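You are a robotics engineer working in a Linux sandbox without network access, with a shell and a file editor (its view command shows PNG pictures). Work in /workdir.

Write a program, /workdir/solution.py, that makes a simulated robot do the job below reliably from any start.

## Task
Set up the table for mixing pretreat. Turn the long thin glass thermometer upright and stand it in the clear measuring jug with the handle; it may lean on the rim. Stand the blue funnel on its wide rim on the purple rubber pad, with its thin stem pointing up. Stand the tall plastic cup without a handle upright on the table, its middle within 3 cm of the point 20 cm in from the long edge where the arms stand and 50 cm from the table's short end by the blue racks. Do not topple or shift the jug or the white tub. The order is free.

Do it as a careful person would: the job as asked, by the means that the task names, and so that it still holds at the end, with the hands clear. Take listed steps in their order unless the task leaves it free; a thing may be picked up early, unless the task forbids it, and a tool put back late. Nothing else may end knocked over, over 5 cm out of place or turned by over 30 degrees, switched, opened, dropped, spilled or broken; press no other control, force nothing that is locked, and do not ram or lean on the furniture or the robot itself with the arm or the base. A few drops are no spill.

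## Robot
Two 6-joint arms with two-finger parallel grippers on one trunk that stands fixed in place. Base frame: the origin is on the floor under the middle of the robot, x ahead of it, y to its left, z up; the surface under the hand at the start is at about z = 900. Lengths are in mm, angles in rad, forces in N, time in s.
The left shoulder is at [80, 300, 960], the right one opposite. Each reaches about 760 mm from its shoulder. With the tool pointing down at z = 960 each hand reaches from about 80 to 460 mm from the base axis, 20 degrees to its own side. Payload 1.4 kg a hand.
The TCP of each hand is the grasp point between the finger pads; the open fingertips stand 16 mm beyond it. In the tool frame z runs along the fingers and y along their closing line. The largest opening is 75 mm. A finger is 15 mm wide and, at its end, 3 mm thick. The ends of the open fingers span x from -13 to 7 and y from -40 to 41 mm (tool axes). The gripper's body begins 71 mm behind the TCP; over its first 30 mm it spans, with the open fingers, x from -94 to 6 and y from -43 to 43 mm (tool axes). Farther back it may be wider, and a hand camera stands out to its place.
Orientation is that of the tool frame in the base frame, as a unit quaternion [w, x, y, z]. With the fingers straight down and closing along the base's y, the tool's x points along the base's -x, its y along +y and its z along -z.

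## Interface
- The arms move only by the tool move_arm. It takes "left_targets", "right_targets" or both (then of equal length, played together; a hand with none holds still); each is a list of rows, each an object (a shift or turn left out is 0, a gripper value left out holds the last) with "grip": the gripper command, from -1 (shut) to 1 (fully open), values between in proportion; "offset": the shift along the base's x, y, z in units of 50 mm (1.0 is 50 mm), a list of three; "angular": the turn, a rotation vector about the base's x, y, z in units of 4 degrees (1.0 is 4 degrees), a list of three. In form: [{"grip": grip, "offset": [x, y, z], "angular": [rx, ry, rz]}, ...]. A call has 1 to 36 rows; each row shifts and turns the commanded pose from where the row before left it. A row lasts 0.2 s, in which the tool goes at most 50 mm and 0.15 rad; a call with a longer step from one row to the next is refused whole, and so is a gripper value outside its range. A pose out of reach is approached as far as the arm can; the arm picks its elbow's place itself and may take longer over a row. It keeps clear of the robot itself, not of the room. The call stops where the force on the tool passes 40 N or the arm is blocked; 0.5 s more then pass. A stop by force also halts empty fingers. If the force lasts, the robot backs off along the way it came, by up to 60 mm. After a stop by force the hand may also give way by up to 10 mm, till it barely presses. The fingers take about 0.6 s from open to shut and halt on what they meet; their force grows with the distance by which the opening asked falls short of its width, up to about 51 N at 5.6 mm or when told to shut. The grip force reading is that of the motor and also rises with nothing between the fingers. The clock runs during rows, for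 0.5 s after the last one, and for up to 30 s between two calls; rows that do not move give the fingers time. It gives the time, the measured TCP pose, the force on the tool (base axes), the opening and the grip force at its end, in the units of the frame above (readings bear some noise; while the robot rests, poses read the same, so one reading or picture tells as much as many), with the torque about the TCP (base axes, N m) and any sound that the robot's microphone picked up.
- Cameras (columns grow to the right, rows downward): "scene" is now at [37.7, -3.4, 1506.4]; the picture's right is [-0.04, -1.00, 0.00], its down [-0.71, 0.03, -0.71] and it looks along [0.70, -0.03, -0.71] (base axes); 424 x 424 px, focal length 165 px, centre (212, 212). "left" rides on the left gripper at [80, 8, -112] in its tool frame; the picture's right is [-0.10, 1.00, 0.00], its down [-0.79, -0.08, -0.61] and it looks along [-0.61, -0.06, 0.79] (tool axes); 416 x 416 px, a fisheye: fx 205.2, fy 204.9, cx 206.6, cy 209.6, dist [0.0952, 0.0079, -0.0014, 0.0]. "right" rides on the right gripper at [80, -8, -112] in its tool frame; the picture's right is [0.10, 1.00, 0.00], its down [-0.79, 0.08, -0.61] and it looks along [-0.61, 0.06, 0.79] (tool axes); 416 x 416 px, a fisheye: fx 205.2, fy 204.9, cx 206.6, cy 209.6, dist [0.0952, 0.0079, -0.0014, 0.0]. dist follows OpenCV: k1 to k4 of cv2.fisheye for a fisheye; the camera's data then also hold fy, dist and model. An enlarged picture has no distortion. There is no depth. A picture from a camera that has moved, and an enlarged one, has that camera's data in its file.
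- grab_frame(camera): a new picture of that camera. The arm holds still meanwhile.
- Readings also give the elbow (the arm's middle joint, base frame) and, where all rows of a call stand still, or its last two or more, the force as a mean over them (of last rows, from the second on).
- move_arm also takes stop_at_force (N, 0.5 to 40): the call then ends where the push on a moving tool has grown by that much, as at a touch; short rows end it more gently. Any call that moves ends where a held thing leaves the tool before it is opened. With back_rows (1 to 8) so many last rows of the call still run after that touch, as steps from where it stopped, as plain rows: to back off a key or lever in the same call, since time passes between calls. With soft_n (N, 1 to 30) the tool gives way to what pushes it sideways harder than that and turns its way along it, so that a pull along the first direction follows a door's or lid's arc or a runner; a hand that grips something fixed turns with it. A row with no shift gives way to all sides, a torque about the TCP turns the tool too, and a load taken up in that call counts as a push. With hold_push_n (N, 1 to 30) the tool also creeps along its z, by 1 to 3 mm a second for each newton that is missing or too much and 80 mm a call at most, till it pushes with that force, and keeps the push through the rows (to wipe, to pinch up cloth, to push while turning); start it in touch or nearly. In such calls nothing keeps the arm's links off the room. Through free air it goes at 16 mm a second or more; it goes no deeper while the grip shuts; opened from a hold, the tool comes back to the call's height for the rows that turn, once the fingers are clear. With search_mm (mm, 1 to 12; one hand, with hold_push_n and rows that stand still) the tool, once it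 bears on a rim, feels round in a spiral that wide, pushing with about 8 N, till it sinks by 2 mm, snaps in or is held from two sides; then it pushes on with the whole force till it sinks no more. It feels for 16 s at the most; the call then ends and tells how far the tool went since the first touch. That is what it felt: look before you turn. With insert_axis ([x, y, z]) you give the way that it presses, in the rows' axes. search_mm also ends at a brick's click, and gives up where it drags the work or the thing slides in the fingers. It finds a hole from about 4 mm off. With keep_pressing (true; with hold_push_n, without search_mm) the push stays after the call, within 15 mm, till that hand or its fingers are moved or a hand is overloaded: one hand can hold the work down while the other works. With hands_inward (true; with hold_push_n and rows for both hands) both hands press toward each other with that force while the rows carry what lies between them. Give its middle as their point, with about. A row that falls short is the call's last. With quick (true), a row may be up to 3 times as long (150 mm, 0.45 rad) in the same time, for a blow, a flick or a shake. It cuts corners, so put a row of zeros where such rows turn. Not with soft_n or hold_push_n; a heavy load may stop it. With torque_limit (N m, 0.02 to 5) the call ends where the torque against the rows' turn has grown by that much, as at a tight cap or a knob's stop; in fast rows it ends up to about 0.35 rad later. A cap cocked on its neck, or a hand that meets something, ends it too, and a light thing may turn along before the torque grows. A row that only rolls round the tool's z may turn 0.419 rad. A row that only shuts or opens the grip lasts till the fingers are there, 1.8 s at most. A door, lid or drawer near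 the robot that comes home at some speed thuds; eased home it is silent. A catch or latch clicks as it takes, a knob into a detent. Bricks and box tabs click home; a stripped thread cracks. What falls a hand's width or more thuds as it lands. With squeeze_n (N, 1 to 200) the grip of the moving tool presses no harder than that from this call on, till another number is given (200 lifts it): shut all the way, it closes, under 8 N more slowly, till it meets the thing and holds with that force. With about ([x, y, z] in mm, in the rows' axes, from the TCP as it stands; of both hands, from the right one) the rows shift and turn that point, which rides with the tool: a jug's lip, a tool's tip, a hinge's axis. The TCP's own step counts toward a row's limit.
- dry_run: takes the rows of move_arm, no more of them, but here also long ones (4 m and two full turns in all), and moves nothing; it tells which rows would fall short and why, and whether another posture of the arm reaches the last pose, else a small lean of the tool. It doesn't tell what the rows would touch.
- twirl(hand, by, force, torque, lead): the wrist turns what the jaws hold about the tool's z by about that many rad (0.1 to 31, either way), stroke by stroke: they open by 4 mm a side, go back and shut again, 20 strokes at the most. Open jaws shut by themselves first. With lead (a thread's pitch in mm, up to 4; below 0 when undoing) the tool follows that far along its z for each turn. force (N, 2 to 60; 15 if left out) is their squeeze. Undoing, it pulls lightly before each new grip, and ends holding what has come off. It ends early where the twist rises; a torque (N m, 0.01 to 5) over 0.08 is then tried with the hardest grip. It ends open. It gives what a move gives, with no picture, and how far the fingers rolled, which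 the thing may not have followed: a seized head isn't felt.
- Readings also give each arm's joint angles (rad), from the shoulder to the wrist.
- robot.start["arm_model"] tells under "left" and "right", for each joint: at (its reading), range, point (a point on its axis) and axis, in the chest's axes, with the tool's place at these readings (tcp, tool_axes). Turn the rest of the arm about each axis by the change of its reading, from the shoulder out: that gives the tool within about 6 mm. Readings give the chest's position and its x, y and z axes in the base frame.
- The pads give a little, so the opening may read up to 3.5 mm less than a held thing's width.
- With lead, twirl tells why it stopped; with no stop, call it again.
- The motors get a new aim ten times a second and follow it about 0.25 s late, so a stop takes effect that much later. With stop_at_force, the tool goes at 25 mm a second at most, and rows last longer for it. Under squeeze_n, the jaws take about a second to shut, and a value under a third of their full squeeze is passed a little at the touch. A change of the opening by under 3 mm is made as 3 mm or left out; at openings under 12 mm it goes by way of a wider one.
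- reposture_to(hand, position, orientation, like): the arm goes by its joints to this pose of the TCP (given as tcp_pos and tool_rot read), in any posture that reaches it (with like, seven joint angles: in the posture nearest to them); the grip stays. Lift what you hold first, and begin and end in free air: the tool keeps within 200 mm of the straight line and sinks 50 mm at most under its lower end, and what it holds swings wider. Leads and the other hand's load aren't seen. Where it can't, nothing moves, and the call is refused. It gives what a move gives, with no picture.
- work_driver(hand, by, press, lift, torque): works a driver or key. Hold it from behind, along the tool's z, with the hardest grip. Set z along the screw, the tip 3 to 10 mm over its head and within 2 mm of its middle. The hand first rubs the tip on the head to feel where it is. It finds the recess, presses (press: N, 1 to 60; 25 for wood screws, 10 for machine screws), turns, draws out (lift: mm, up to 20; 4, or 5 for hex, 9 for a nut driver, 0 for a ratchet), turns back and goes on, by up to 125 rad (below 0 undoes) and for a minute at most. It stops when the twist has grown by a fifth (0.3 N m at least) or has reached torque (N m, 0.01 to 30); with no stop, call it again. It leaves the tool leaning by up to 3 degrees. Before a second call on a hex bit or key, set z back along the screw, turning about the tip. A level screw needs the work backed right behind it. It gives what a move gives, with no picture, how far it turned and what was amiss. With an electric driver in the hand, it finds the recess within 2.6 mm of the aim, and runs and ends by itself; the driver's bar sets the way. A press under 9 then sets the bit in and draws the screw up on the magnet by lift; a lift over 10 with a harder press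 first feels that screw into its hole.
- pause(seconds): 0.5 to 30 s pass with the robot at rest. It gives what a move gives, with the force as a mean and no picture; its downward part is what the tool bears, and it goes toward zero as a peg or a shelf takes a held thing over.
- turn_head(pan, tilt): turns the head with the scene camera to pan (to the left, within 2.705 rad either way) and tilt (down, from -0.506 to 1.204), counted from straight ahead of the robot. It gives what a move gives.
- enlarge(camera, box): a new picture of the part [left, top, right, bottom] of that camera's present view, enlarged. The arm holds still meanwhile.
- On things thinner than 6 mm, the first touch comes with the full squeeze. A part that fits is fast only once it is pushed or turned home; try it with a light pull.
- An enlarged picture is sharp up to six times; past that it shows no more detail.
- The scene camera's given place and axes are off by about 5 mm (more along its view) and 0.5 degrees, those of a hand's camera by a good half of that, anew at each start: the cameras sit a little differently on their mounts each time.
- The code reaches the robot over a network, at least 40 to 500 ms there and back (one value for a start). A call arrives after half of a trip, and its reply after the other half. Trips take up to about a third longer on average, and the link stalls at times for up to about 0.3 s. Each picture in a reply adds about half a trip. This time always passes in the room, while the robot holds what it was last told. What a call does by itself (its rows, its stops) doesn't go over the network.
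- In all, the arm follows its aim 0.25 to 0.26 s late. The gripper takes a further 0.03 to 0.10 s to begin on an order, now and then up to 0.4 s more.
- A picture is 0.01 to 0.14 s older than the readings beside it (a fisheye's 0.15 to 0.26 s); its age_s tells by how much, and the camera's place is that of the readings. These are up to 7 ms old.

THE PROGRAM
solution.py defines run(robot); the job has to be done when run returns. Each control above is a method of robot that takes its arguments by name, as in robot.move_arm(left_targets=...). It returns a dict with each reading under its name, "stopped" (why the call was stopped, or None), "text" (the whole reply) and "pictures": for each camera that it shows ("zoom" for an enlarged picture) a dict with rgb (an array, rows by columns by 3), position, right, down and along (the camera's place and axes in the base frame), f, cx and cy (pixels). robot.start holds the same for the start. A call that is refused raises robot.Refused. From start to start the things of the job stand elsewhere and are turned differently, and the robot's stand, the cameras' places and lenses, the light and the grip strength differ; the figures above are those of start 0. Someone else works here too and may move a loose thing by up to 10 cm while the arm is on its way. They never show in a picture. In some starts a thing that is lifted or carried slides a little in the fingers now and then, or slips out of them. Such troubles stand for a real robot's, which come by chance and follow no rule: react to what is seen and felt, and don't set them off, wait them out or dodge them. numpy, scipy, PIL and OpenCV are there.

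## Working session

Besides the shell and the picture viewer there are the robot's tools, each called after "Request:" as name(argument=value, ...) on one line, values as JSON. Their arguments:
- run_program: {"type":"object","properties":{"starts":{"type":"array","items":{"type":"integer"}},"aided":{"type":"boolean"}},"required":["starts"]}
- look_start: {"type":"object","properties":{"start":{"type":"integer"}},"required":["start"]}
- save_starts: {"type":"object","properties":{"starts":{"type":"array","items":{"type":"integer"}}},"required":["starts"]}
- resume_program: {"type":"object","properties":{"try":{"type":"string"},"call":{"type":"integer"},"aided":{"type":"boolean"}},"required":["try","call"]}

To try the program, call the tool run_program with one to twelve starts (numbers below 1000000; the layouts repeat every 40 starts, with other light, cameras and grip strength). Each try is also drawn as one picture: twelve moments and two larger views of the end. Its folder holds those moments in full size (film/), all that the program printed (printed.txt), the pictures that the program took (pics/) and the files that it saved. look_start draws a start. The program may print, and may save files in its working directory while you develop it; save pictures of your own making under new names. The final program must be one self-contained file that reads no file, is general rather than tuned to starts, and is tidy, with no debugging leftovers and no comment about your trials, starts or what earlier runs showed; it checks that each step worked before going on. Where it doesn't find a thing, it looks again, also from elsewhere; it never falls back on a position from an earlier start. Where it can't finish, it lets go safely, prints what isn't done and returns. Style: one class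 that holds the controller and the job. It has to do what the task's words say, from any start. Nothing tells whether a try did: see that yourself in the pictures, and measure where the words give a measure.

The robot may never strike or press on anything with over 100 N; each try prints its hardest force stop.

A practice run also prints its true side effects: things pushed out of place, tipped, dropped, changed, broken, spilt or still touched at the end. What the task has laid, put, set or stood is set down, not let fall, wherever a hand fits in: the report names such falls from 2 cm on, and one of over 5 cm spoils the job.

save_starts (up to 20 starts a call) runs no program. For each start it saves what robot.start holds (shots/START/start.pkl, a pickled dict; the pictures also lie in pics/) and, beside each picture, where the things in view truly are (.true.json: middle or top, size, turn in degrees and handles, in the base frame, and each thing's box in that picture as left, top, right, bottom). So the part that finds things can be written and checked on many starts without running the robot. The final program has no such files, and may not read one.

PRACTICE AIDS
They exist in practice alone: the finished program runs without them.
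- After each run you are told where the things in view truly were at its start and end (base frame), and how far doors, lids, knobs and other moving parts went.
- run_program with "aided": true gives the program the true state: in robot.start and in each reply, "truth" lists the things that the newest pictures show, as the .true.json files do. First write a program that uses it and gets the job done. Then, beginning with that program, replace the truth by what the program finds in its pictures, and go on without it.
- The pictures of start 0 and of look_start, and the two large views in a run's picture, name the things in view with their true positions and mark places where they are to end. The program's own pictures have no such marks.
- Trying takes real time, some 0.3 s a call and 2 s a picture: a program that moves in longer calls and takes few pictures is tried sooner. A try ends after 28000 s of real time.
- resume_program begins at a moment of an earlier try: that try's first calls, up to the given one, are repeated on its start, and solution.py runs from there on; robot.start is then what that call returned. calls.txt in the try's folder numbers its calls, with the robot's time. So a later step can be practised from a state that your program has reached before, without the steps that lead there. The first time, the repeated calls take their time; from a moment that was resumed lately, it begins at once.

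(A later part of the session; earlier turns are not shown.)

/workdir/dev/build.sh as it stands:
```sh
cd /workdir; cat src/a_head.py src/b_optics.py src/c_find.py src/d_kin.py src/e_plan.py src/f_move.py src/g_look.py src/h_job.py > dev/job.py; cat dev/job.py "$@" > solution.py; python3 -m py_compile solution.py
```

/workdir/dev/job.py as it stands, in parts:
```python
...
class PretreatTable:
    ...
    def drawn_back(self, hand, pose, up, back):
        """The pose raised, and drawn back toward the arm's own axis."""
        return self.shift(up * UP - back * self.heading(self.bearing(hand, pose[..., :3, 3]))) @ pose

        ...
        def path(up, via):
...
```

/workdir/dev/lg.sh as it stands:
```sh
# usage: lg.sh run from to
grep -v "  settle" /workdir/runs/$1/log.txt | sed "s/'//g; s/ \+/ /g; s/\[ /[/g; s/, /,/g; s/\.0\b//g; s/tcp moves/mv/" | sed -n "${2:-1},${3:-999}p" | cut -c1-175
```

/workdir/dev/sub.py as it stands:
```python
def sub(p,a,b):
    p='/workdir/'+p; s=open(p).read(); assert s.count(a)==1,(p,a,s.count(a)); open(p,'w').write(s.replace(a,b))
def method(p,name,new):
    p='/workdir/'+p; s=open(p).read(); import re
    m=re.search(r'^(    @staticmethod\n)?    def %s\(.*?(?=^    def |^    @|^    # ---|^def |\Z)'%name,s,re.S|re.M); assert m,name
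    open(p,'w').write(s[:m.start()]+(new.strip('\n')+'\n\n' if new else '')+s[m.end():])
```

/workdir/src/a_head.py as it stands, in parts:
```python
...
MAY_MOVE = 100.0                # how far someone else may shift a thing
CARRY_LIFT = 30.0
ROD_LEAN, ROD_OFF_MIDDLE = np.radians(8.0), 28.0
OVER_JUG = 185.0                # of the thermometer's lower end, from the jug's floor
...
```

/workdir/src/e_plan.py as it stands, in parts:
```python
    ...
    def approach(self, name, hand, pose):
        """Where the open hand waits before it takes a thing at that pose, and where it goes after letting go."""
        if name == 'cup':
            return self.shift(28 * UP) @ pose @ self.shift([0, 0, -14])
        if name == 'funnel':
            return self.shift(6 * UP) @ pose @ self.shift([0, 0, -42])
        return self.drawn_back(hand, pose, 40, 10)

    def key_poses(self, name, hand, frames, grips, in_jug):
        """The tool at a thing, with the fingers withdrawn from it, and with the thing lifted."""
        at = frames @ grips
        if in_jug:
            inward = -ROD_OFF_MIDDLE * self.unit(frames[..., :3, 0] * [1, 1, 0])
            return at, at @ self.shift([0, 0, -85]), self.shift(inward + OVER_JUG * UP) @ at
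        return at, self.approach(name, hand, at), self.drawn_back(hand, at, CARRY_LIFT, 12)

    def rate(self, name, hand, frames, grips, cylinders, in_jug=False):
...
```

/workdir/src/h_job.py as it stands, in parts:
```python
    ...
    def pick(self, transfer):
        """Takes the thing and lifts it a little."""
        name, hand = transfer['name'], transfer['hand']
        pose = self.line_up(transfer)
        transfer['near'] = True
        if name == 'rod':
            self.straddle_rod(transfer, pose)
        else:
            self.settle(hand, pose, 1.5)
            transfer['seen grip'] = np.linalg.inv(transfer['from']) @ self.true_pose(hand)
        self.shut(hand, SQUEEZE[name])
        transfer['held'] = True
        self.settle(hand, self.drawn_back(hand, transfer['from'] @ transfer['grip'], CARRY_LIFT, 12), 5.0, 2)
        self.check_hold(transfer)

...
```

```bash
cd /workdir && python3 - <<'E'
import sys; sys.path.insert(0,'dev')
from sub import *
sub('src/a_head.py',"CARRY_LIFT = 30.0\n","CARRY_LIFT = {'cup': 30.0, 'funnel': 45.0, 'rod': 30.0}     # a funnel that slides down the fingers has to clear the pad\n")
sub('src/e_plan.py',"        return at, self.approach(name, hand, at), self.drawn_back(hand, at, CARRY_LIFT, 12)\n","        return at, self.approach(name, hand, at), self.lifted(name, hand, at)\n")
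sub('src/e_plan.py',"    def key_poses(self","    def lifted(self, name, hand, pose):\n        return self.drawn_back(hand, pose, CARRY_LIFT[name], 0.4 * CARRY_LIFT[name])\n\n    def key_poses(self")
sub('src/h_job.py',"self.drawn_back(hand, transfer['from'] @ transfer['grip'], CARRY_LIFT, 12)","self.lifted(name, hand, transfer['from'] @ transfer['grip'])")
E
sh dev/build.sh dev/trace.py; time sh dev/pl.sh
```

```text
0 c:l t31 c0 up30 | f:l t14 c1 up57 | r:r t82 c4 up425 3s
1 c:l t25 c1 up30 | f:l t4 c2 up57 | r:r t90 c2 up449 3s
2 C-1 756 | C+1 745 | C-1 729 | C+1 705 | C-1 669 | f:r t31 c1 up57 | r*:r t62 c2 up30 | c:l t25 c1 up55 | r:r t90 c1 up429 5s
3 f:l t31 c1 up57 | r:l t77 c1 up376 | c:l t31 c0 up30 3s
4 f:l t22 c1 up57 | r:r t82 c2 up475 | c:l t25 c1 up55 4s
5 f:l t31 c1 up57 | c*:l t31 c0 up55 | c:r t39 c0 up30 | r:r t90 c1 up399 8s
6 r*:r t49 c6 up30 | f:r t7 c2 up57 | r*:l t49 c3 up30 | r:r t74 c4 up426 | c:l t21 c3 up30 10s
7 f:l t14 c1 up57 | c:l t39 c0 up30 | r*:l t74 c1 up30 | r:r t77 c1 up431 6s
8 f:l t31 c1 up57 | r:l t73 c4 up395 | c:l t31 c0 up30 6s
9 f:l t31 c1 up57 | r*:r t74 c1 up30 | r:r t77 c1 up430 | c:l t25 c1 up30 6s
10 f:l t22 c1 up57 | c:l t21 c3 up30 | r*:r t73 c2 up30 | r:r t82 c3 up449 4s
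11 f:l t31 c1 up57 | r*:l t74 c1 up30 | r:r t77 c1 up430 | c:l t39 c0 up30 4s
12 f:r t22 c1 up57 | r*:l t60 c4 up30 | r:r t74 c3 up433 | c:l t39 c0 up30 10s
13 f:l t22 c1 up57 | r*:r t49 c5 up30 | r:r t77 c1 up430 | c:l t25 c1 up30 4s
14 f:r t22 c1 up57 | c:l t31 c0 up55 | r:r t77 c1 up456 7s
15 C+1 678 | F-1 742 | f:r t0 c6 up57 | r*:r t74 c1 up30 | c:l t25 c2 up30 | r:r t90 c0 up404 7s
16 C-1 720 | C-1 699 | f:l t31 c1 up57 | r*:r t60 c4 up30 | c:l t21 c6 up30 | r:r t77 c1 up431 3s
17 C+1 756 | C+1 745 | C+1 729 | C-1 705 | C+1 685 | r:r t82 c4 up411 | c:l t21 c3 up55 | f:l t4 c2 up57 2s
18 f:l t22 c1 up57 | r*:r t74 c1 up30 | c:l t39 c0 up30 | r:r t82 c2 up385 6s
19 C+1 697 | f:l t14 c1 up57 | c:l t21 c5 up30 | r:r t82 c2 up430 2s
20 f:r t31 c1 up57 | r:r t82 c3 up421 | c:l t25 c2 up30 1s
21 f:l t31 c1 up57 | r:l t73 c7 up370 | c:l t31 c0 up30 4s
22 C+1 775 | C-1 770 | C+1 764 | C-1 756 | C+1 745 | C-1 730 | C-1 707 | C+1 673 | F-1 746 | f:r t4 c2 up57 | c*:l t25 c1 up30 | c:r t39 c0 up30 | r*:r t74 c1 up30 | r:r t90 c0 up424 8s
23 C+1 750 | C+1 736 | C-1 717 | C+1 688 | F-1 759 | F-1 749 | r*:r t90 c0 up30 | c:l t21 c3 up30 | f:r t4 c2 up57 | r:r t90 c1 up415 6s
24 C+1 718 | C+1 695 | f:l t22 c1 up57 | c:l t21 c4 up55 | r*:r t74 c2 up30 | r:r t90 c1 up392 5s
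25 C-1 681 | r*:r t74 c1 up30 | c:l t25 c2 up30 | f:l t0 c4 up57 | r:r t90 c0 up424 6s
26 C-1 766 | C+1 758 | C-1 748 | C+1 734 | C-1 713 | C+1 681 | f:l t14 c1 up57 | r*:l t62 c2 up30 | r:r t77 c2 up451 | c:l t25 c3 up55 5s
27 f:r t31 c1 up57 | r:l t82 c2 up392 | c:l t39 c0 up30 8s
28 f*:r t0 c7 up45 | f:l t31 c1 up57 | r*:r t74 c1 up30 | c:l t25 c2 up30 | r:r t90 c0 up392 13s
29 C+1 704 | C-1 679 | r*:l t62 c3 up30 | c:l t21 c3 up30 | f:l t14 c1 up57 | r:r t74 c4 up451 5s
30 C-1 666 | f:l t7 c2 up57 | r*:l t74 c1 up30 | r:r t74 c3 up426 | c:l t25 c1 up30 5s
31 f:l t22 c1 up57 | r:r t90 c1 up428 | c:l t39 c0 up30 2s
32 f:l t31 c1 up57 | r*:r t74 c1 up30 | r:r t77 c1 up447 | c:l t31 c0 up30 3s
33 C-1 689 | c:l t21 c3 up55 | f:l t31 c1 up57 | r*:r t74 c1 up30 | r:r t90 c0 up424 5s
34 c:l t39 c0 up55 | f:l t22 c1 up57 | r:r t90 c1 up449 4s
35 r*:l t49 c4 up30 | f:r t0 c8 up57 | r:r t77 c1 up377 | c:l t21 c3 up30 15s
36 f:l t14 c1 up57 | r:r t82 c4 up411 | c:l t25 c1 up30 2s
37 C+1 728 | C-1 706 | C+1 675 | F+1 771 | F-1 767 | F-1 753 | F-1 741 | f:r t7 c2 up57 | r*:r t74 c1 up30 | c*:l t25 c1 up30 | c:r t39 c0 up30 | r:r t90 c1 up449 10s
38 f:l t14 c1 up57 | r*:r t90 c1 up30 | c:l t25 c1 up30 | r:r t90 c0 up424 3s
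39 f:r t22 c1 up57 | r*:l t74 c1 up30 | c:l t31 c0 up30 | r:l t74 c3 up395 8s
real	1m56.075s
user	3m40.417s
sys	0m2.482s
```

Request:
run_program(starts=[12,22,23,27,28,29,30,31,32,33,34,35], aided=true)

```text
start 12: the program ran to its end; ended at 246 s after 147 calls; force stops 0; side effects: none; picture: runs/028_start12/film.png
truly, at the start (base frame, mm): lab thermometer middle [422.0, -136.0, 905.0], turned -40.0 degrees; measuring jug middle [415.0, -332.0, 972.0], turned -178.0 degrees; funnel middle [721.0, -90.0, 962.0], turned -22.0 degrees; rubber pad middle [381.0, 121.0, 906.0], turned 3.0 degrees; plastic cup middle [620.0, 261.0, 970.0], turned -94.0 degrees; white table far end top [680.0, -20.0, 900.0], turned 0.0 degrees; white ink tub middle [815.0, 134.0, 954.0], turned -163.0 degrees; sleeve hoop middle [427.0, -604.0, 989.0], turned -16.0 degrees; sleeve hoop middle [443.0, -610.0, 974.0], turned 0.0 degrees; bar clamp middle [322.0, -804.0, 791.0], turned 0.0 degrees; sleeve platen middle [473.0, -809.0, 941.0], turned 0.0 degrees
truly, at the end (base frame, mm): lab thermometer middle [392.0, -334.0, 1028.0], turned 179.0 degrees; measuring jug middle [415.0, -332.0, 972.0], turned -178.0 degrees; funnel middle [387.0, 126.0, 974.0], turned 13.0 degrees; rubber pad middle [381.0, 121.0, 906.0], turned 3.0 degrees; plastic cup middle [502.0, -19.0, 970.0], turned -130.0 degrees; white ink tub middle [815.0, 134.0, 954.0], turned -163.0 degrees; sleeve hoop middle [427.0, -604.0, 989.0], turned -16.0 degrees; bar clamp middle [322.0, -804.0, 791.0], turned 0.0 degrees; sleeve hoop middle [443.0, -610.0, 974.0], turned 0.0 degrees
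The table is set.

start 22: the program ran to its end; ended at 660 s after 291 calls; force stops 0; side effects: none; picture: runs/028_start22/film.png
truly, at the start (base frame, mm): lab thermometer middle [477.0, -67.0, 905.0], turned -118.0 degrees; measuring jug middle [547.0, -429.0, 972.0], turned -144.0 degrees; funnel middle [802.0, -131.0, 962.0], turned 79.0 degrees; rubber pad middle [477.0, 209.0, 906.0], turned -57.0 degrees; plastic cup middle [827.0, 170.0, 970.0], turned 42.0 degrees; white table far end top [780.0, -220.0, 900.0], turned 0.0 degrees; white ink tub middle [977.0, 41.0, 954.0], turned 60.0 degrees
truly, at the end (base frame, mm): lab thermometer middle [507.0, -418.0, 1051.0], turned 180.0 degrees; measuring jug middle [547.0, -428.0, 972.0], turned -144.0 degrees; funnel middle [465.0, 210.0, 974.0], turned 124.0 degrees; rubber pad middle [477.0, 209.0, 906.0], turned -57.0 degrees; plastic cup middle [827.0, 170.0, 970.0], turned 42.0 degrees; white table far end top [780.0, -220.0, 900.0], turned 0.0 degrees; white ink tub middle [977.0, 41.0, 954.0], turned 60.0 degrees
Drawing the cup nearer: the left hand does not get beside it
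Drawing the cup nearer: the left hand does not get beside it
Drawing the cup nearer: the left hand does not get beside it
Drawing the cup nearer: the left hand does not get beside it
Drawing the cup nearer: the left hand does not get beside it
Drawing the cup nearer: the left hand does not get beside it
Drawing the cup nearer: the left hand does not get beside it
Drawing the cup nearer: the left hand does not get beside it
Drawing the cup nearer: the left hand does not get beside it
Drawing the cup nearer: the left hand does not get beside it
Drawing the cup nearer: the left hand does not get beside it
Drawing the cup nearer: the left hand does not get beside it
Drawing the cup nearer: the left hand does not get beside it
Drawing the cup nearer: the left hand does not get beside it
Drawing the cup nearer: the left hand does not get beside it
Drawing the cup nearer: the left hand does not get beside it
Not done: the cup does not stand on its spot

start 23: the program ran to its end; ended at 345 s after 180 calls; force stops 1, the hardest at 40 N; side effects: none; picture: runs/028_start23/film.png
truly, at the start (base frame, mm): lab thermometer middle [437.0, -204.0, 905.0], turned -132.0 degrees; measuring jug middle [501.0, -494.0, 972.0], turned -5.0 degrees; funnel middle [830.0, -271.0, 962.0], turned 62.0 degrees; rubber pad middle [516.0, 132.0, 906.0], turned -90.0 degrees; plastic cup middle [796.0, 115.0, 970.0], turned 32.0 degrees; white table far end top [680.0, -220.0, 900.0], turned 0.0 degrees; white ink tub middle [1006.0, -31.0, 954.0], turned 98.0 degrees; sleeve hoop middle [427.0, -804.0, 989.0], turned -16.0 degrees; sleeve hoop middle [443.0, -810.0, 974.0], turned 0.0 degrees
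truly, at the end (base frame, mm): lab thermometer middle [438.0, -492.0, 1027.0], turned 156.0 degrees; measuring jug middle [500.0, -494.0, 972.0], turned -5.0 degrees; funnel middle [516.0, 123.0, 974.0], turned 137.0 degrees; rubber pad middle [516.0, 132.0, 906.0], turned -90.0 degrees; plastic cup middle [815.0, 45.0, 970.0], turned 32.0 degrees; white table far end top [680.0, -220.0, 900.0], turned 0.0 degrees; white ink tub middle [1006.0, -31.0, 954.0], turned 98.0 degrees; sleeve hoop middle [427.0, -804.0, 989.0], turned -16.0 degrees
truly, parts that move: second cuff lock turns from 0 (shut) to 100 (open) degrees: -1 at the start, -1 to -1 on the way, -1 at the end
Drawing the cup nearer: the left hand does not see the cup where it was
Drawing the funnel nearer: the right arm stopped: stopped in row 4 (right hand): the force on the tool passed its limit at 40 N (the readings are from after the stop); the commanded pose is now the measured one
Not done: the cup does not stand on its spot

start 27: the program ran to its end; ended at 233 s after 140 calls; force stops 0; side effects: none; picture: runs/028_start27/film.png
truly, at the start (base frame, mm): lab thermometer middle [421.0, -19.0, 905.0], turned 50.0 degrees; measuring jug middle [398.0, -258.0, 972.0], turned -100.0 degrees; funnel middle [666.0, -100.0, 962.0], turned -111.0 degrees; rubber pad middle [417.0, 231.0, 906.0], turned -67.0 degrees; plastic cup middle [625.0, 302.0, 970.0], turned -130.0 degrees; white table far end top [680.0, -20.0, 900.0], turned 0.0 degrees; white ink tub middle [783.0, 144.0, 954.0], turned 77.0 degrees; sleeve hoop middle [427.0, -604.0, 989.0], turned -16.0 degrees; sleeve hoop middle [443.0, -610.0, 974.0], turned 0.0 degrees; bar clamp middle [322.0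, -804.0, 791.0], turned 0.0 degrees; sleeve platen middle [473.0, -809.0, 941.0], turned 0.0 degrees
truly, at the end (base frame, mm): lab thermometer middle [354.0, -202.0, 1051.0], turned 134.0 degrees; measuring jug middle [394.0, -248.0, 972.0], turned -93.0 degrees; funnel middle [410.0, 226.0, 974.0], turned -66.0 degrees; rubber pad middle [417.0, 231.0, 906.0], turned -67.0 degrees; plastic cup middle [495.0, -7.0, 970.0], turned -170.0 degrees; white table far end top [680.0, -20.0, 900.0], turned 0.0 degrees; white ink tub middle [783.0, 144.0, 954.0], turned 77.0 degrees; sleeve hoop middle [427.0, -604.0, 989.0], turned -16.0 degrees; bar clamp middle [322.0, -804.0, 791.0], turned 0.0 degrees; sleeve hoop middle [443.0, -610.0, 974.0], turned 0.0 degrees
Moving the rod: the left arm stopped: stopped in row 10 (left hand): the held thing left the tool; the commanded pose is now the measured one
The table is set.

start 28: the program ran to its end; ended at 199 s after 117 calls; force stops 0; side effects: none; picture: runs/028_start28/film.png
truly, at the start (base frame, mm): lab thermometer middle [491.0, -91.0, 905.0], turned 48.0 degrees; measuring jug middle [668.0, -318.0, 972.0], turned 7.0 degrees; funnel middle [796.0, -84.0, 962.0], turned 141.0 degrees; rubber pad middle [566.0, 330.0, 906.0], turned 177.0 degrees; plastic cup middle [708.0, 95.0, 970.0], turned -114.0 degrees; white table far end top [730.0, -70.0, 900.0], turned 0.0 degrees; white ink tub middle [916.0, 133.0, 954.0], turned -178.0 degrees; sleeve hoop middle [477.0, -654.0, 989.0], turned -16.0 degrees; sleeve hoop middle [493.0, -660.0, 974.0], turned 0.0 degrees
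truly, at the end (base frame, mm): lab thermometer middle [609.0, -328.0, 1024.0], turned 179.0 degrees; measuring jug middle [667.0, -318.0, 972.0], turned 7.0 degrees; funnel middle [796.0, -84.0, 962.0], turned 141.0 degrees; rubber pad middle [566.0, 330.0, 906.0], turned 177.0 degrees; plastic cup middle [547.0, -56.0, 970.0], turned -149.0 degrees; white table far end top [730.0, -70.0, 900.0], turned 0.0 degrees; white ink tub middle [916.0, 133.0, 954.0], turned -178.0 degrees; sleeve hoop middle [477.0, -654.0, 989.0], turned -16.0 degrees
truly, parts that move: second cuff lock turns from 0 (shut) to 100 (open) degrees: -1 at the start, -1 to -1 on the way, -1 at the end
Not done: the funnel does not stand on the pad

start 29: the program ran to its end; ended at 287 s after 151 calls; force stops 0; side effects: none; picture: runs/028_start29/film.png
truly, at the start (base frame, mm): lab thermometer middle [537.0, 73.0, 905.0], turned -38.0 degrees; measuring jug middle [561.0, -325.0, 972.0], turned 147.0 degrees; funnel middle [770.0, 162.0, 962.0], turned -102.0 degrees; rubber pad middle [563.0, 322.0, 906.0], turned -37.0 degrees; plastic cup middle [772.0, 317.0, 970.0], turned 156.0 degrees; white table far end top [830.0, -70.0, 900.0], turned 0.0 degrees; white ink tub middle [966.0, 225.0, 954.0], turned 160.0 degrees
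truly, at the end (base frame, mm): lab thermometer middle [535.0, -298.0, 1052.0], turned 149.0 degrees; measuring jug middle [560.0, -325.0, 972.0], turned 147.0 degrees; funnel middle [566.0, 310.0, 974.0], turned -91.0 degrees; rubber pad middle [563.0, 322.0, 906.0], turned -37.0 degrees; plastic cup middle [656.0, -57.0, 970.0], turned 116.0 degrees; white ink tub middle [966.0, 225.0, 954.0], turned 160.0 degrees
The table is set.

start 30: the program ran to its end; ended at 267 s after 160 calls; force stops 0; side effects: none; picture: runs/028_start30/film.png
truly, at the start (base frame, mm): lab thermometer middle [511.0, 102.0, 905.0], turned 157.0 degrees; measuring jug middle [578.0, -228.0, 972.0], turned 166.0 degrees; funnel middle [746.0, 26.0, 962.0], turned 1.0 degrees; rubber pad middle [587.0, 327.0, 906.0], turned 92.0 degrees; plastic cup middle [758.0, 364.0, 970.0], turned 134.0 degrees; white table far end top [780.0, -20.0, 900.0], turned 0.0 degrees; white ink tub middle [938.0, -3.0, 954.0], turned 79.0 degrees; sleeve hoop middle [527.0, -604.0, 989.0], turned -16.0 degrees; sleeve hoop middle [543.0, -610.0, 974.0], turned 0.0 degrees
truly, at the end (base frame, mm): lab thermometer middle [554.0, -235.0, 1028.0], turned -175.0 degrees; measuring jug middle [578.0, -228.0, 972.0], turned 166.0 degrees; funnel middle [592.0, 325.0, 974.0], turned 36.0 degrees; rubber pad middle [587.0, 327.0, 906.0], turned 92.0 degrees; plastic cup middle [600.0, -3.0, 970.0], turned 141.0 degrees; white ink tub middle [938.0, -3.0, 954.0], turned 79.0 degrees
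Moving the rod: the left hand does not see the rod where it was
The table is set.

start 31: the program ran to its end; ended at 214 s after 109 calls; force stops 0; side effects: none; picture: runs/028_start31/film.png
truly, at the start (base frame, mm): lab thermometer middle [417.0, -101.0, 905.0], turned 152.0 degrees; measuring jug middle [498.0, -327.0, 972.0], turned -51.0 degrees; funnel middle [672.0, 65.0, 962.0], turned -166.0 degrees; rubber pad middle [366.0, 274.0, 906.0], turned 174.0 degrees; plastic cup middle [652.0, 266.0, 970.0], turned 61.0 degrees; white table far end top [680.0, -120.0, 900.0], turned 0.0 degrees; white ink tub middle [854.0, 178.0, 954.0], turned 160.0 degrees; sleeve hoop middle [427.0, -704.0, 989.0], turned -16.0 degrees; sleeve hoop middle [443.0, -710.0, 974.0], turned 0.0 degrees
truly, at the end (base frame, mm): lab thermometer middle [451.0, -314.0, 1028.0], turned -180.0 degrees; measuring jug middle [498.0, -327.0, 972.0], turned -51.0 degrees; funnel middle [360.0, 266.0, 974.0], turned -150.0 degrees; rubber pad middle [366.0, 274.0, 906.0], turned 174.0 degrees; plastic cup middle [512.0, -97.0, 970.0], turned 26.0 degrees; white table far end top [680.0, -120.0, 900.0], turned 0.0 degrees; white ink tub middle [854.0, 178.0, 954.0], turned 160.0 degrees; sleeve hoop middle [427.0, -704.0, 989.0], turned -16.0 degrees; sleeve hoop middle [443.0, -710.0, 974.0], turned 0.0 degrees
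The table is set.

start 32: the program ran to its end; ended at 249 s after 139 calls; force stops 0; side effects: none; picture: runs/028_start32/film.png
truly, at the start (base frame, mm): lab thermometer middle [477.0, -117.0, 905.0], turned -154.0 degrees; measuring jug middle [502.0, -343.0, 972.0], turned 130.0 degrees; funnel middle [566.0, 90.0, 962.0], turned -25.0 degrees; rubber pad middle [524.0, 304.0, 906.0], turned 66.0 degrees; plastic cup middle [672.0, 267.0, 970.0], turned -103.0 degrees; white table far end top [730.0, -120.0, 900.0], turned 0.0 degrees; white ink tub middle [869.0, -5.0, 954.0], turned 67.0 degrees
truly, at the end (base frame, mm): lab thermometer middle [471.0, -387.0, 1049.0], turned -152.0 degrees; measuring jug middle [502.0, -343.0, 972.0], turned 130.0 degrees; funnel middle [532.0, 295.0, 974.0], turned -6.0 degrees; rubber pad middle [524.0, 304.0, 906.0], turned 66.0 degrees; plastic cup middle [551.0, -101.0, 970.0], turned -145.0 degrees; white ink tub middle [869.0, -5.0, 954.0], turned 67.0 degrees; sleeve hoop middle [477.0, -704.0, 989.0], turned -16.0 degrees
The table is set.

start 33: the program ran to its end; ended at 279 s after 149 calls; force stops 0; side effects: none; picture: runs/028_start33/film.png
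truly, at the start (base frame, mm): lab thermometer middle [446.0, -18.0, 905.0], turned -116.0 degrees; measuring jug middle [617.0, -300.0, 972.0], turned 121.0 degrees; funnel middle [663.0, 77.0, 962.0], turned -82.0 degrees; rubber pad middle [571.0, 267.0, 906.0], turned 87.0 degrees; plastic cup middle [772.0, 386.0, 970.0], turned -39.0 degrees; white table far end top [730.0, -20.0, 900.0], turned 0.0 degrees; white ink tub middle [994.0, 124.0, 954.0], turned 84.0 degrees; sleeve hoop middle [477.0, -604.0, 989.0], turned -16.0 degrees; sleeve hoop middle [493.0, -610.0, 974.0], turned 0.0 degrees
truly, at the end (base frame, mm): lab thermometer middle [586.0, -318.0, 1028.0], turned -177.0 degrees; measuring jug middle [616.0, -300.0, 972.0], turned 121.0 degrees; funnel middle [578.0, 251.0, 974.0], turned -62.0 degrees; rubber pad middle [571.0, 267.0, 906.0], turned 87.0 degrees; plastic cup middle [550.0, -5.0, 970.0], turned -40.0 degrees; white table far end top [730.0, -20.0, 900.0], turned 0.0 degrees; white ink tub middle [994.0, 124.0, 954.0], turned 84.0 degrees; bar clamp middle [372.0, -804.0, 791.0], turned 0.0 degrees; sleeve hoop middle [477.0, -604.0, 989.0], turned -16.0 degrees
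truly, parts that move: second cuff lock turns from 0 (shut) to 100 (open) degrees: -1 at the start, -1 to -1 on the way, -1 at the end
The table is set.

start 34: the program ran to its end; ended at 257 s after 143 calls; force stops 0; side effects: none; picture: runs/028_start34/film.png
truly, at the start (base frame, mm): lab thermometer middle [400.0, -70.0, 905.0], turned 154.0 degrees; measuring jug middle [519.0, -311.0, 972.0], turned -174.0 degrees; funnel middle [672.0, 13.0, 962.0], turned -178.0 degrees; rubber pad middle [549.0, 186.0, 906.0], turned -40.0 degrees; plastic cup middle [625.0, 337.0, 970.0], turned -13.0 degrees; white table far end top [680.0, -70.0, 900.0], turned 0.0 degrees; white ink tub middle [880.0, -6.0, 954.0], turned -91.0 degrees; sleeve hoop middle [427.0, -654.0, 989.0], turned -16.0 degrees; sleeve hoop middle [443.0, -660.0, 974.0], turned 0.0 degrees; bar clamp middle [322.0, -854.0, 791.0], turned 0.0 degrees
truly, at the end (base frame, mm): lab thermometer middle [496.0, -313.0, 1028.0], turned -176.0 degrees; measuring jug middle [520.0, -311.0, 972.0], turned -174.0 degrees; funnel middle [539.0, 178.0, 974.0], turned -169.0 degrees; rubber pad middle [549.0, 186.0, 906.0], turned -40.0 degrees; plastic cup middle [520.0, -53.0, 970.0], turned -55.0 degrees; white table far end top [680.0, -70.0, 900.0], turned 0.0 degrees; white ink tub middle [880.0, -6.0, 954.0], turned -91.0 degrees; sleeve hoop middle [427.0, -654.0, 989.0], turned -16.0 degrees; sleeve hoop middle [443.0, -660.0, 974.0], turned 0.0 degrees; bar clamp middle [322.0, -854.0, 791.0], turned 0.0 degrees
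Moving the rod: the right hand does not see the rod where it was
Moving the rod: the right arm stopped: stopped in row 7 (right hand): the held thing left the tool; the commanded pose is now the measured one
While backing out: a pose is beyond the right arm
The table is set.

start 35: the program ran to its end; ended at 429 s after 238 calls; force stops 0; side effects: none; picture: runs/028_start35/film.png
truly, at the start (base frame, mm): lab thermometer middle [586.0, -98.0, 905.0], turned 108.0 degrees; measuring jug middle [412.0, -348.0, 972.0], turned 172.0 degrees; funnel middle [737.0, -86.0, 962.0], turned 168.0 degrees; rubber pad middle [565.0, 282.0, 906.0], turned 166.0 degrees; plastic cup middle [726.0, 118.0, 970.0], turned 87.0 degrees; white table far end top [680.0, -120.0, 900.0], turned 0.0 degrees; white ink tub middle [902.0, -142.0, 954.0], turned 30.0 degrees; sleeve hoop middle [427.0, -704.0, 989.0], turned -16.0 degrees; sleeve hoop middle [443.0, -710.0, 974.0], turned 0.0 degrees
truly, at the end (base frame, mm): lab thermometer middle [390.0, -337.0, 1028.0], turned 161.0 degrees; measuring jug middle [412.0, -348.0, 972.0], turned 172.0 degrees; funnel middle [558.0, 268.0, 974.0], turned -148.0 degrees; rubber pad middle [565.0, 282.0, 906.0], turned 166.0 degrees; plastic cup middle [495.0, -107.0, 970.0], turned 63.0 degrees; white table far end top [680.0, -120.0, 900.0], turned 0.0 degrees; white ink tub middle [902.0, -142.0, 954.0], turned 30.0 degrees; sleeve hoop middle [427.0, -704.0, 989.0], turned -16.0 degrees
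Moving the funnel: the right arm stopped: stopped in row 3 (right hand): the held thing left the tool; the commanded pose is now the measured one
Moving the funnel: a pose is beyond the right arm
Moving the funnel: a pose is beyond the right arm
The table is set.
```

Request:
run_program(starts=[36,37,38,39], aided=true)

```text
start 36: the program ran to its end; ended at 260 s after 140 calls; force stops 0; side effects: none; picture: runs/029_start36/film.png
truly, at the start (base frame, mm): lab thermometer middle [483.0, -96.0, 905.0], turned -68.0 degrees; measuring jug middle [513.0, -383.0, 972.0], turned 175.0 degrees; funnel middle [702.0, 38.0, 962.0], turned 162.0 degrees; rubber pad middle [457.0, 188.0, 906.0], turned -31.0 degrees; plastic cup middle [668.0, 191.0, 970.0], turned 16.0 degrees; white table far end top [730.0, -170.0, 900.0], turned 0.0 degrees; white ink tub middle [876.0, -84.0, 954.0], turned -3.0 degrees
truly, at the end (base frame, mm): lab thermometer middle [490.0, -348.0, 1052.0], turned 141.0 degrees; measuring jug middle [513.0, -383.0, 972.0], turned 175.0 degrees; funnel middle [446.0, 187.0, 974.0], turned 162.0 degrees; rubber pad middle [457.0, 188.0, 906.0], turned -31.0 degrees; plastic cup middle [551.0, -152.0, 970.0], turned -11.0 degrees; white table far end top [730.0, -170.0, 900.0], turned 0.0 degrees; white ink tub middle [876.0, -84.0, 954.0], turned -3.0 degrees
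Moving the cup: a pose is beyond the left arm
The table is set.

start 37: the program ran to its end; ended at 470 s after 260 calls; force stops 0; side effects: none; picture: runs/029_start37/film.png
truly, at the start (base frame, mm): lab thermometer middle [516.0, 0.0, 905.0], turned -148.0 degrees; measuring jug middle [574.0, -373.0, 972.0], turned 119.0 degrees; funnel middle [765.0, 2.0, 962.0], turned -178.0 degrees; rubber pad middle [505.0, 199.0, 906.0], turned 43.0 degrees; plastic cup middle [786.0, 141.0, 970.0], turned -7.0 degrees; white table far end top [780.0, -220.0, 900.0], turned 0.0 degrees; white ink tub middle [952.0, -15.0, 954.0], turned 54.0 degrees
truly, at the end (base frame, mm): lab thermometer middle [543.0, -390.0, 1028.0], turned 177.0 degrees; measuring jug middle [574.0, -373.0, 972.0], turned 119.0 degrees; funnel middle [493.0, 186.0, 974.0], turned -145.0 degrees; rubber pad middle [505.0, 199.0, 906.0], turned 43.0 degrees; plastic cup middle [600.0, -202.0, 970.0], turned -80.0 degrees; white table far end top [780.0, -220.0, 900.0], turned 0.0 degrees; white ink tub middle [952.0, -15.0, 954.0], turned 54.0 degrees
The table is set.

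start 38: the program ran to its end; ended at 216 s after 131 calls; force stops 0; side effects: none; picture: runs/029_start38/film.png
truly, at the start (base frame, mm): lab thermometer middle [465.0, -130.0, 905.0], turned -136.0 degrees; measuring jug middle [623.0, -346.0, 972.0], turned -87.0 degrees; funnel middle [672.0, -58.0, 962.0], turned -76.0 degrees; rubber pad middle [473.0, 273.0, 906.0], turned -75.0 degrees; plastic cup middle [719.0, 194.0, 970.0], turned 91.0 degrees; white table far end top [680.0, -70.0, 900.0], turned 0.0 degrees; white ink tub middle [889.0, -4.0, 954.0], turned -144.0 degrees; sleeve hoop middle [427.0, -654.0, 989.0], turned -16.0 degrees; sleeve hoop middle [443.0, -660.0, 974.0], turned 0.0 degrees; bar clamp middle [322.0, -854.0, 791.0], turned 0.0 degrees
truly, at the end (base frame, mm): lab thermometer middle [584.0, -334.0, 1028.0], turned -179.0 degrees; measuring jug middle [623.0, -346.0, 972.0], turned -87.0 degrees; funnel middle [482.0, 266.0, 974.0], turned -51.0 degrees; rubber pad middle [473.0, 273.0, 906.0], turned -75.0 degrees; plastic cup middle [505.0, -46.0, 970.0], turned 56.0 degrees; white table far end top [680.0, -70.0, 900.0], turned 0.0 degrees; white ink tub middle [889.0, -4.0, 954.0], turned -144.0 degrees; sleeve hoop middle [427.0, -654.0, 989.0], turned -16.0 degrees; sleeve hoop middle [443.0, -660.0, 974.0], turned 0.0 degrees; bar clamp middle [322.0, -854.0, 791.0], turned 0.0 degrees
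truly, parts that move: second cuff lock turns from 0 (shut) to 100 (open) degrees: -1 at the start, -1 to -1 on the way, -1 at the end
The table is set.

start 39: the program ran to its end; ended at 290 s after 146 calls; force stops 0; side effects: none; picture: runs/029_start39/film.png
truly, at the start (base frame, mm): lab thermometer middle [426.0, -34.0, 905.0], turned -38.0 degrees; measuring jug middle [482.0, -283.0, 972.0], turned -77.0 degrees; funnel middle [673.0, -111.0, 962.0], turned -177.0 degrees; rubber pad middle [443.0, 251.0, 906.0], turned 5.0 degrees; plastic cup middle [680.0, 265.0, 970.0], turned -134.0 degrees; white table far end top [680.0, -20.0, 900.0], turned 0.0 degrees; white ink tub middle [931.0, -19.0, 954.0], turned -146.0 degrees; sleeve hoop middle [427.0, -604.0, 989.0], turned -16.0 degrees; sleeve hoop middle [443.0, -610.0, 974.0], turned 0.0 degrees; bar clamp middle [322.0, -804.0, 791.0], turned 0.0 degrees; sleeve platen middle [473.0, -809.0, 941.0], turned 0.0 degrees
truly, at the end (base frame, mm): lab thermometer middle [440.0, -229.0, 1050.0], turned 132.0 degrees; measuring jug middle [482.0, -280.0, 972.0], turned -75.0 degrees; funnel middle [446.0, 239.0, 974.0], turned -114.0 degrees; rubber pad middle [443.0, 251.0, 906.0], turned 5.0 degrees; plastic cup middle [502.0, -15.0, 970.0], turned -163.0 degrees; white ink tub middle [931.0, -19.0, 954.0], turned -146.0 degrees; sleeve hoop middle [427.0, -604.0, 989.0], turned -16.0 degrees; bar clamp middle [322.0, -804.0, 791.0], turned 0.0 degrees; sleeve hoop middle [443.0, -610.0, 974.0], turned 0.0 degrees
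The table is set.
```

```bash
cd /workdir && python3 dev/sm.py runs/028_* runs/029_* | cut -c1-200; sh dev/lg.sh 028_start23 | cut -c1-220 | head -30
```

```text
028_start12 gl(0. -5.6 6.6 -5.3 1.1 2.|94 97 82) gr(0.1 -2.7 3.1 -1.8 0.2 -0.|97 76 79) 
  funnel r t22: s86/8 s79/2 w15.7 h+2,t1/0 h+1,t1/1 T1/2 
  rod l t50: s70/9 s69/1 T9/2 s71/0 w9.6 T3/3 
  rod r t75: s55/3 s59/1 T10/2 s60/1 w9.9 r1(3,-6,-6) r1(2,-6,-6) r2(0,-8,-4) TNO-16/6 
  cup l t40: s71/6 s65/4 s66/1 w4.5 h-0,t1/0 h-1,t1/0 T0/2
028_start22 gl(0.1 -3.6 4.4 -4.3 1.7 1.|95 97 78) gr(-0. -0. -0.1 -0.2 -0.2 0.8|97 78 97) 
  SW cup l-1 D776: s67/10 s48/3 !the left hand does not get beside it 
  SW cup l-1 D776: s65/10 s48/3 !the left hand does not get beside it 
  SW cup l-1 D776: s67/10 s47/3 !the left hand does not get beside it 
  SW cup l1 D776: s60/9 s53/3 !the left hand does not get beside it 
  SW cup l1 D776: s60/9 s55/3 !the left hand does not get beside it 
  SW cup l1 D776: s60/9 s55/3 !the left hand does not get beside it 
  SW cup l-1 D776: s65/10 s48/3 !the left hand does not get beside it 
  SW cup l1 D776: s61/9 s52/3 !the left hand does not get beside it 
  SW cup l1 D776: s60/9 s52/3 !the left hand does not get beside it 
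  SW cup l1 D776: s60/9 s55/3 !the left hand does not get beside it 
  SW cup l1 D776: s57/9 s54/3 !the left hand does not get beside it 
  SW cup l1 D776: s59/9 s56/3 !the left hand does not get beside it 
  SW cup l-1 D776: s67/10 s48/3 !the left hand does not get beside it 
  SW cup l1 D776: s62/9 s55/3 !the left hand does not get beside it 
  SW cup l-1 D776: s66/10 s48/3 !the left hand does not get beside it 
  SW cup l-1 D776: s68/10 s49/3 !the left hand does not get beside it 
  SW funnel r-1 D756: s90/2 s88/1 
  funnel r t8: s88/2 s79/1 w16.0 h+1,t2/0 h+8,t2/1 T7/2 
  rod r t75: s50/0 s65/1 T-1/3 s48/0 w9.8 T-0/2 
  rod r t90: s61/1 s58/0 T-2/3 s65/1 w10.1 r2(1,0,-3) r2(1,-1,-4) T-10/4 !the cup does not stand on its spot
028_start23 gl(-0.8 3.4 -3.9 2.5 -0.9 0.2|97 95 89) gr(-0.2 4. -4.3 3.7 -0.8 -1.|97 84 91) 
  SW cup l1 D765: s63/3 s16/2 !the left hand does not see the cup where it was 
  SW funnel r-1 D770: s86/4 s86/3 !the force on the tool passed its limit at 40 N (the readings 
  SW funnel r-1 D769: s88/4 s86/3 
  SW funnel r-1 D765: s89/4 s85/3 
  SW funnel r-1 D752: s90/4 s86/3 
  funnel r t8: s88/6 s83/2 w15.5 h+1,t2/0 h+10,t2/1 T7/2 
  rod r t90: s49/2 s45/0 T-4/3 s49/0 w9.9 T4/2 
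  rod r t90: s54/2 s54/0 T0/2 s55/0 w10.1 r1(3,-2,9) r1(3,-1,10) r1(3,-3,12) T1/3 !the cup does not stand on its spot
028_start27 gl(0.5 -1.3 0.8 -0.5 0.4 -2.2|97 96 87) gr(0.3 -4.1 4.4 -2.8 1.4 0.1|94 77 79) 
  funnel r t32: s91/9 s84/3 w16.1 h+5,t1/0 h+7,t2/1 T7/2 
  rod l t82: s67/4 s67/1 s68/0 T5/2 s61/2 w10.1 !the held thing left the tool; the commanded pose is now the  
  rod l t73: s70/6 s70/1 T4/2 s67/0 w9.9 r2(6,-7,-5) r2(8,-8,-6) r2(6,-8,-12) T-20/6 
  cup l t40: s77/6 s73/1 w4.5 h+3,t1/1 h+3,t2/2 T2/2
028_start28 gl(1. -5.4 5.3 -4.7 2.1 1.8|97 98 86) gr(-0. 1.7 -1.8 0.3 0.3 -0.7|91 90 69) 
  rod r t75: s54/2 s56/0 T-5/3 s51/1 w9.7 T-2/3 
  cup l t26: s58/18 REV s63/3 s64/4 w8.3 h+12,t1/1 h+12,t1/2 T2/2 
  rod r t90: s53/0 s52/0 T-4/3 s53/0 w10.1 r2(5,-0,-2) r2(4,-0,-1) r2(4,-1,-3) T-9/4 !the funnel does not stand on the pad
028_start29 gl(-0.2 -0.6 1.3 0.1 0.7 1.3|95 98 85) gr(-0.2 -4. 4.6 -3.2 -2.2 1.7|96 83 74) 
  SW cup l1 D704: s59/2 s55/3 
  funnel l t14: s89/2 s79/2 w16.2 h+1,t1/0 h-2,t2/0 T-4/4 
  rod l t62: s58/2 s69/0 T-4/3 s75/1 w9.7 T0/2 
  cup l t22: s68/2 s57/1 w5.6 h+3,t1/1 h+3,t1/1 T2/2 
  rod r t77: s55/2 s52/0 T9/2 s57/1 w10.0 r2(-0,-4,-3) r2(-0,-3,-3) r2(-2,-2,-4) T-10/4
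028_start30 gl(0.4 -0.4 -0.4 0.8 -0.5 -5.2|97 91 93) gr(0.3 1.2 -1.2 1.7 2.7 4.1|96 82 97) 
  SW cup l-1 D704: s68/9 s60/1 
  funnel l t8: s89/12 s87/0 w15.0 h+3,t1/0 h+3,t1/0 T-0/2 
  rod l t75: s58/2 s2/0 !the left hand does not see the rod where it was 
  rod l t62: s63/3 s65/0 T2/2 s61/1 w10.0 T-0/2 
  rod r t75: s66/2 s67/0 T1/2 s68/1 w10.0 r2(4,-2,-2) r2(3,-3,-1) T-7/4 
  cup l t26: s73/10 s72/2 w6.2 h-0,t1/1 h+4,t1/0 T4/2
028_start31 gl(0.3 2.8 -3.4 2.6 1.1 -0.7|79 98 84) gr(0.2 2. -2.3 0.6 1.8 2.3|95 81 78) 
  funnel l t22: s90/3 s84/0 w15.1 h-0,t0/0 h+16,t1/1 T14/1 
  rod r t77: s70/2 s66/0 T-3/3 s65/0 w10.1 r2(10,2,-2) r2(11,1,-2) r2(8,2,-2) T-8/4 
  cup l t40: s70/3 s68/1 w4.6 h+2,t2/1 h+3,t2/1 T2/2
028_start32 gl(0.1 2. -2.6 1.8 -0.2 3.|97 98 96) gr(-0.1 4.9 -5.4 4. -0.1 -1.9|93 82 96) 
  funnel l t32: s93/4 s91/0 w15.5 h+2,t0/1 h+3,t0/1 T1/2 
  rod r t75: s63/2 s61/0 T-4/3 s54/1 w9.9 T-4/3 
  rod r t77: s70/4 s65/0 T-8/4 s61/0 w9.9 r2(12,3,-4) r2(12,3,-4) r2(9,5,-4) T-9/4 
  cup l t32: s85/1 s72/1 w4.3 h+11,t2/2 h+8,t5/2 T8/1
028_start33 gl(-0.1 -1.6 2. -0.6 -0.5 0.1|97 92 59) gr(0.2 -3.1 3.6 -2. 0.6 -0.8|97 85 96) 
  SW cup l-1 D714: s67/9 s56/1 
  cup l t22: s70/7 s73/1 w5.5 h+2,t2/2 h+3,t1/1 T2/2 
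  funnel l t32: s93/5 s90/1 w16.2 h+3,t1/0 h-0,t1/0 T-2/3 
  rod r t75: s54/1 s54/0 T5/2 s59/0 w9.9 T-3/3 
  rod r t90: s55/1 s54/0 T-0/2 s56/0 w9.9 r2(-6,0,1) r2(-7,1,1) T-6/3
028_start34 gl(-0.8 1.5 -0.8 1.7 -1.6 -1.8|96 84 84) gr(0.1 -4. 4.3 -3.1 0.3 2.|95 82 97) 
  cup l t40: s80/2 s74/1 w3.0 h+3,t1/1 h+6,t4/3 T2/2 
  funnel l t22: s92/2 s85/0 w15.4 h+2,t1/1 h+4,t0/1 T1/2 
  rod r t90: s24/11 s31/0 !the right hand does not see the rod where it was 
  rod r t77: s63/1 s56/0 T5/2 s62/0 w10.1 !the held thing left the tool; the commanded pose is now the  !a pose is beyond the right arm 
  rod r t90: s70/1 s62/0 T3/2 s61/1 w10.1 r2(-3,-2,-1) r2(-3,-2,-1) T-6/3
028_start35 gl(-0.4 -2.1 2.3 -0.4 -1.9 2.7|98 98 86) gr(0.3 -3.2 3.3 -2.1 1.5 2.7|94 81 76) 
  rod l t50: s72/4 s82/1 T2/2 s86/0 w9.7 T-2/3 
  funnel r t-0: s85/15 s78/3 !the held thing left the tool; the commanded pose is now the  
  funnel r t-0: s84/12 s77/1 w14.9 h+4,t1/1 h+9,t2/1 !a pose is beyond the right arm T3/2 
  funnel r t-0: s85/11 s77/1 w14.9 h+3,t2/0 h+7,t2/1 !a pose is beyond the right arm T4/2 
  funnel r t14: s85/11 s71/2 w16.2 h+2,t1/0 h+2,t2/1 T-2/3 
  funnel l t32: s92/2 s89/1 w16.2 h+2,t1/0 h+2,t0/1 T2/2 
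  rod r t77: s64/1 s63/0 T7/2 s61/0 w10.0 r2(2,-3,-2) r2(1,-3,-2) r2(-1,-4,-4) T-11/4 
  cup l t22: s67/9 s79/1 w5.1 h+2,t1/1 h+3,t2/2 T1/2
029_start36 gl(-0.1 0.9 -1. 2. -0.6 1.9|96 97 84) gr(0.1 -2.8 3. -2.7 -0.1 -0.9|92 82 92) 
  funnel l t14: s91/3 s82/0 w15.6 h+3,t1/1 h+2,t1/0 T2/2 
  rod r t82: s54/3 s60/1 T6/2 s58/0 w10.0 r2(5,-2,-3) r2(6,-0,-3) r2(3,-1,-4) T-11/4 
  cup l t26: s69/1 s66/1 w5.2 h+5,t3/4 h+7,t5/4 !a pose is beyond the left arm T-0/2 
  cup l t26: s72/1 s68/0 w6.0 h+2,t1/1 h+7,t4/4 T2/2
029_start37 gl(-0.2 0.4 -0.4 1.1 0.7 2.5|95 94 79) gr(-0. -1.4 1.9 0.9 0. 7.4|97 79 97) 
  SW cup l1 D742: s61/4 s62/2 
  SW cup l-1 D728: s58/6 s60/1 
  SW cup l1 D711: s69/5 s60/1 
  SW funnel r-1 D772: s91/9 s87/1 
  SW funnel r1 D768: s90/7 s86/1 
  SW funnel r-1 D760: s92/8 s87/1 
  funnel r t4: s82/11 s79/0 w15.1 h+5,t2/0 h+5,t2/1 T4/2 
  cup l t22: s71/3 s81/2 w5.8 h+6,t2/2 h+7,t2/2 T6/2 
  cup r t40: s79/3 s82/3 w4.3 h+1,t1/1 h+1,t1/1 T0/2 
  rod r t75: s62/5 s67/0 T1/2 s51/0 w9.6 T-2/3 
  rod r t90: s60/3 s55/1 T2/2 s66/0 w9.8 r2(-9,1,4) r2(-9,-0,5) T-3/4
029_start38 gl(0.7 2.5 -3.5 2.6 1.4 -1.6|98 99 84) gr(0.1 -1.9 1.6 -2.1 -1. -3.7|97 73 94) 
  funnel l t14: s90/3 s87/1 w15.6 h+2,t1/0 h+10,t1/1 T7/2 
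  rod r t90: s60/1 s54/0 T4/2 s61/0 w10.1 T-2/3 
  cup l t26: s75/3 s67/1 w6.2 h+5,t2/2 h+12,t3/4 T7/2 
  rod r t90: s64/2 s60/0 T-1/3 s63/0 w9.8 r2(-0,3,2) r2(-0,2,2) T-6/3
029_start39 gl(-0.3 -5. 5.8 -4.4 -1.8 0.9|97 98 95) gr(-0.4 0.8 -0.8 2.5 -2.4 3.7|90 75 96) 
  funnel r t22: s91/5 s89/0 w15.9 h+2,t2/0 h+6,t1/1 T3/3 
  rod l t75: s63/9 s61/1 T3/2 s61/1 w9.7 T-3/3 
  cup l t32: s74/12 s65/1 w5.1 h+6,t1/1 h-1,t3/3 T-4/3 
  rod l t75: s66/5 s61/1 T9/2 s67/3 w9.8 r2(3,-2,-3) r2(4,-4,-3) r2(2,-3,-6) T-15/6
#13 21s gauge left [-0.8 3.4 -3.9 2.5 -0.9 0.2] [97. 95. 89.]
#17 30s gauge right [-0.2 4. -4.3 3.7 -0.8 -1. ] [97. 84. 91.]
#22 36s SURVEY {pad: [519,127,912,3,100,0],rod: [542,-95,905,-66,-75,0],funnel: [830,-284,900],cup: [802,111,900],jug: [490,-497,900],tub: [1012,-35,900]} []
#22 36s SWEEP cup left 1 worth 8 D 765
#25 45s sight [-0.8 3.1 -3.7 2.9 -1.5 1.1] [0.8 -2.5] [63. 0. 67.] mv [-0.7 2.4 1. ] TRUE [796,115,970] y32 t0 z[900,1040]
#27 48s sight [-0.8 3.3 -4. 3.2 -1.4 0.8] [1.4 2.8] [16. 0. 8.] mv [0.3 -1.1 -1.8] TRUE [815,45,970] y32 t0 z[900,1040]
PRINT Drawing the cup nearer: the left hand does not see the cup where it was
#27 48s RECOVER None []
#33 60s SURVEY {pad: [519,127,912,3,100,0],rod: [542,-95,905,-67,-75,0],funnel: [830,-284,900],cup: [821,42,900],jug: [490,-497,900],tub: [1012,-35,900]} []
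#33 60s SWEEP funnel right -1 worth 6 D 770
#36 69s sight [-0.3 3.4 -4. 4.1 -0.5 -1.8] [-4.3 2.7] [86. 0. 78.] mv [-1.6 -2.1 2.9] TRUE [830,-271,962] y62 t0 z[900,1025]
#38 71s sight [-0.3 3. -3.6 3.7 -0.6 -1.5] [-3.4 1. ] [86. 0. 68.] mv [-0.9 -0.3 2.9] TRUE [830,-271,962] y62 t0 z[900,1025]
PRINT Drawing the funnel nearer: the right arm stopped: stopped in row 4 (right hand): the force on the tool passed its limit at 40 N (the readings are from after the stop); t
#41 77s RECOVER stopped in row 4 (right hand): the force on the tool passed its limit at 40 N (the readings are from after the stop); the commanded pose is now the measured on
#47 88s SURVEY {pad: [519,127,912,3,100,0],rod: [542,-95,905,-67,-75,0],funnel: [829,-287,900],cup: [821,42,900],jug: [490,-497,900],tub: [1012,-35,900]} []
#47 88s SWEEP funnel right -1 worth 6 D 769
#50 97s sight [-0.4 3.5 -4.1 4. -0.6 -1.4] [-3.4 3.4] [88. 0. 69.] mv [-1.2 -2.3 2.4] TRUE [828,-274,962] y62 t0 z[900,1025]
#52 100s sight [-0.4 3.2 -3.7 3.6 -0.7 -1.5] [-4. 0.3] [86. 0. 69.] mv [-0.8 -0.1 3.1] TRUE [828,-274,962] y62 t0 z[900,1025]
#63 121s SURVEY {pad: [519,127,912,3,100,0],rod: [542,-95,905,-67,-75,0],funnel: [824,-322,900],cup: [821,42,900],jug: [490,-497,900],tub: [1012,-35,900]} []
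#63 121s SWEEP funnel right -1 worth 8 D 765
#66 129s sight [-0.3 3.5 -4.1 4.1 -0.6 -1.6] [-4.2 2.9] [89. 0. 86.] mv [-1.3 -2. 2.6] TRUE [824,-309,962] y64 t0 z[900,1025]
#68 132s sight [-0.4 3.2 -3.8 3.8 -0.7 -1.7] [-2.9 0.4] [85. 0. 77.] mv [-0.8 -0.1 2.5] TRUE [824,-309,962] y64 t0 z[900,1025]
#78 151s SURVEY {pad: [519,127,912,3,100,0],rod: [542,-95,905,-66,-75,0],funnel: [810,-356,900],cup: [821,42,900],jug: [490,-497,900],tub: [1012,-35,900]} []
#78 151s SWEEP funnel right -1 worth 14 D 752
#81 160s sight [-0.3 3.6 -4.2 4.1 -0.6 -1.7] [-4.3 2.6] [90. 0. 92.] mv [-1.2 -1.9 2.8] TRUE [809,-343,962] y69 t0 z[900,1025]
#84 164s sight [-0.4 3.2 -3.8 3.7 -0.7 -1.7] [-4.2 1.2] [86. 0. 79.] mv [-0.8 -0.3 3. ] TRUE [809,-343,962] y69 t0 z[900,1025]
#95 184s SURVEY {pad: [519,127,912,3,100,0],rod: [542,-95,905,-67,-75,0],funnel: [785,-392,900],cup: [821,42,900],jug: [490,-497,900],tub: [1012,-35,900]} []
#95 184s MAKE funnel right cost 1.5 tilt 8 [-2. 0. 108.3] to [518.8 126.9 912. ]
#98 202s sight [-0.3 3.3 -4. 4. -0.5 -1.5] [-3. 1.5] [88. 0. 76.] mv [-2.8 -1.7 4.9] TRUE [783,-378,962] y72 t0 z[900,1025]
#100 205s sight [-0.3 3. -3.8 3.8 -0.5 -1.5] [-0.3 -0.1] [83. 0. 64.] mv [-0.6 0. 1.6] TRUE [783,-378,962] y72 t0 z[900,1025]
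```

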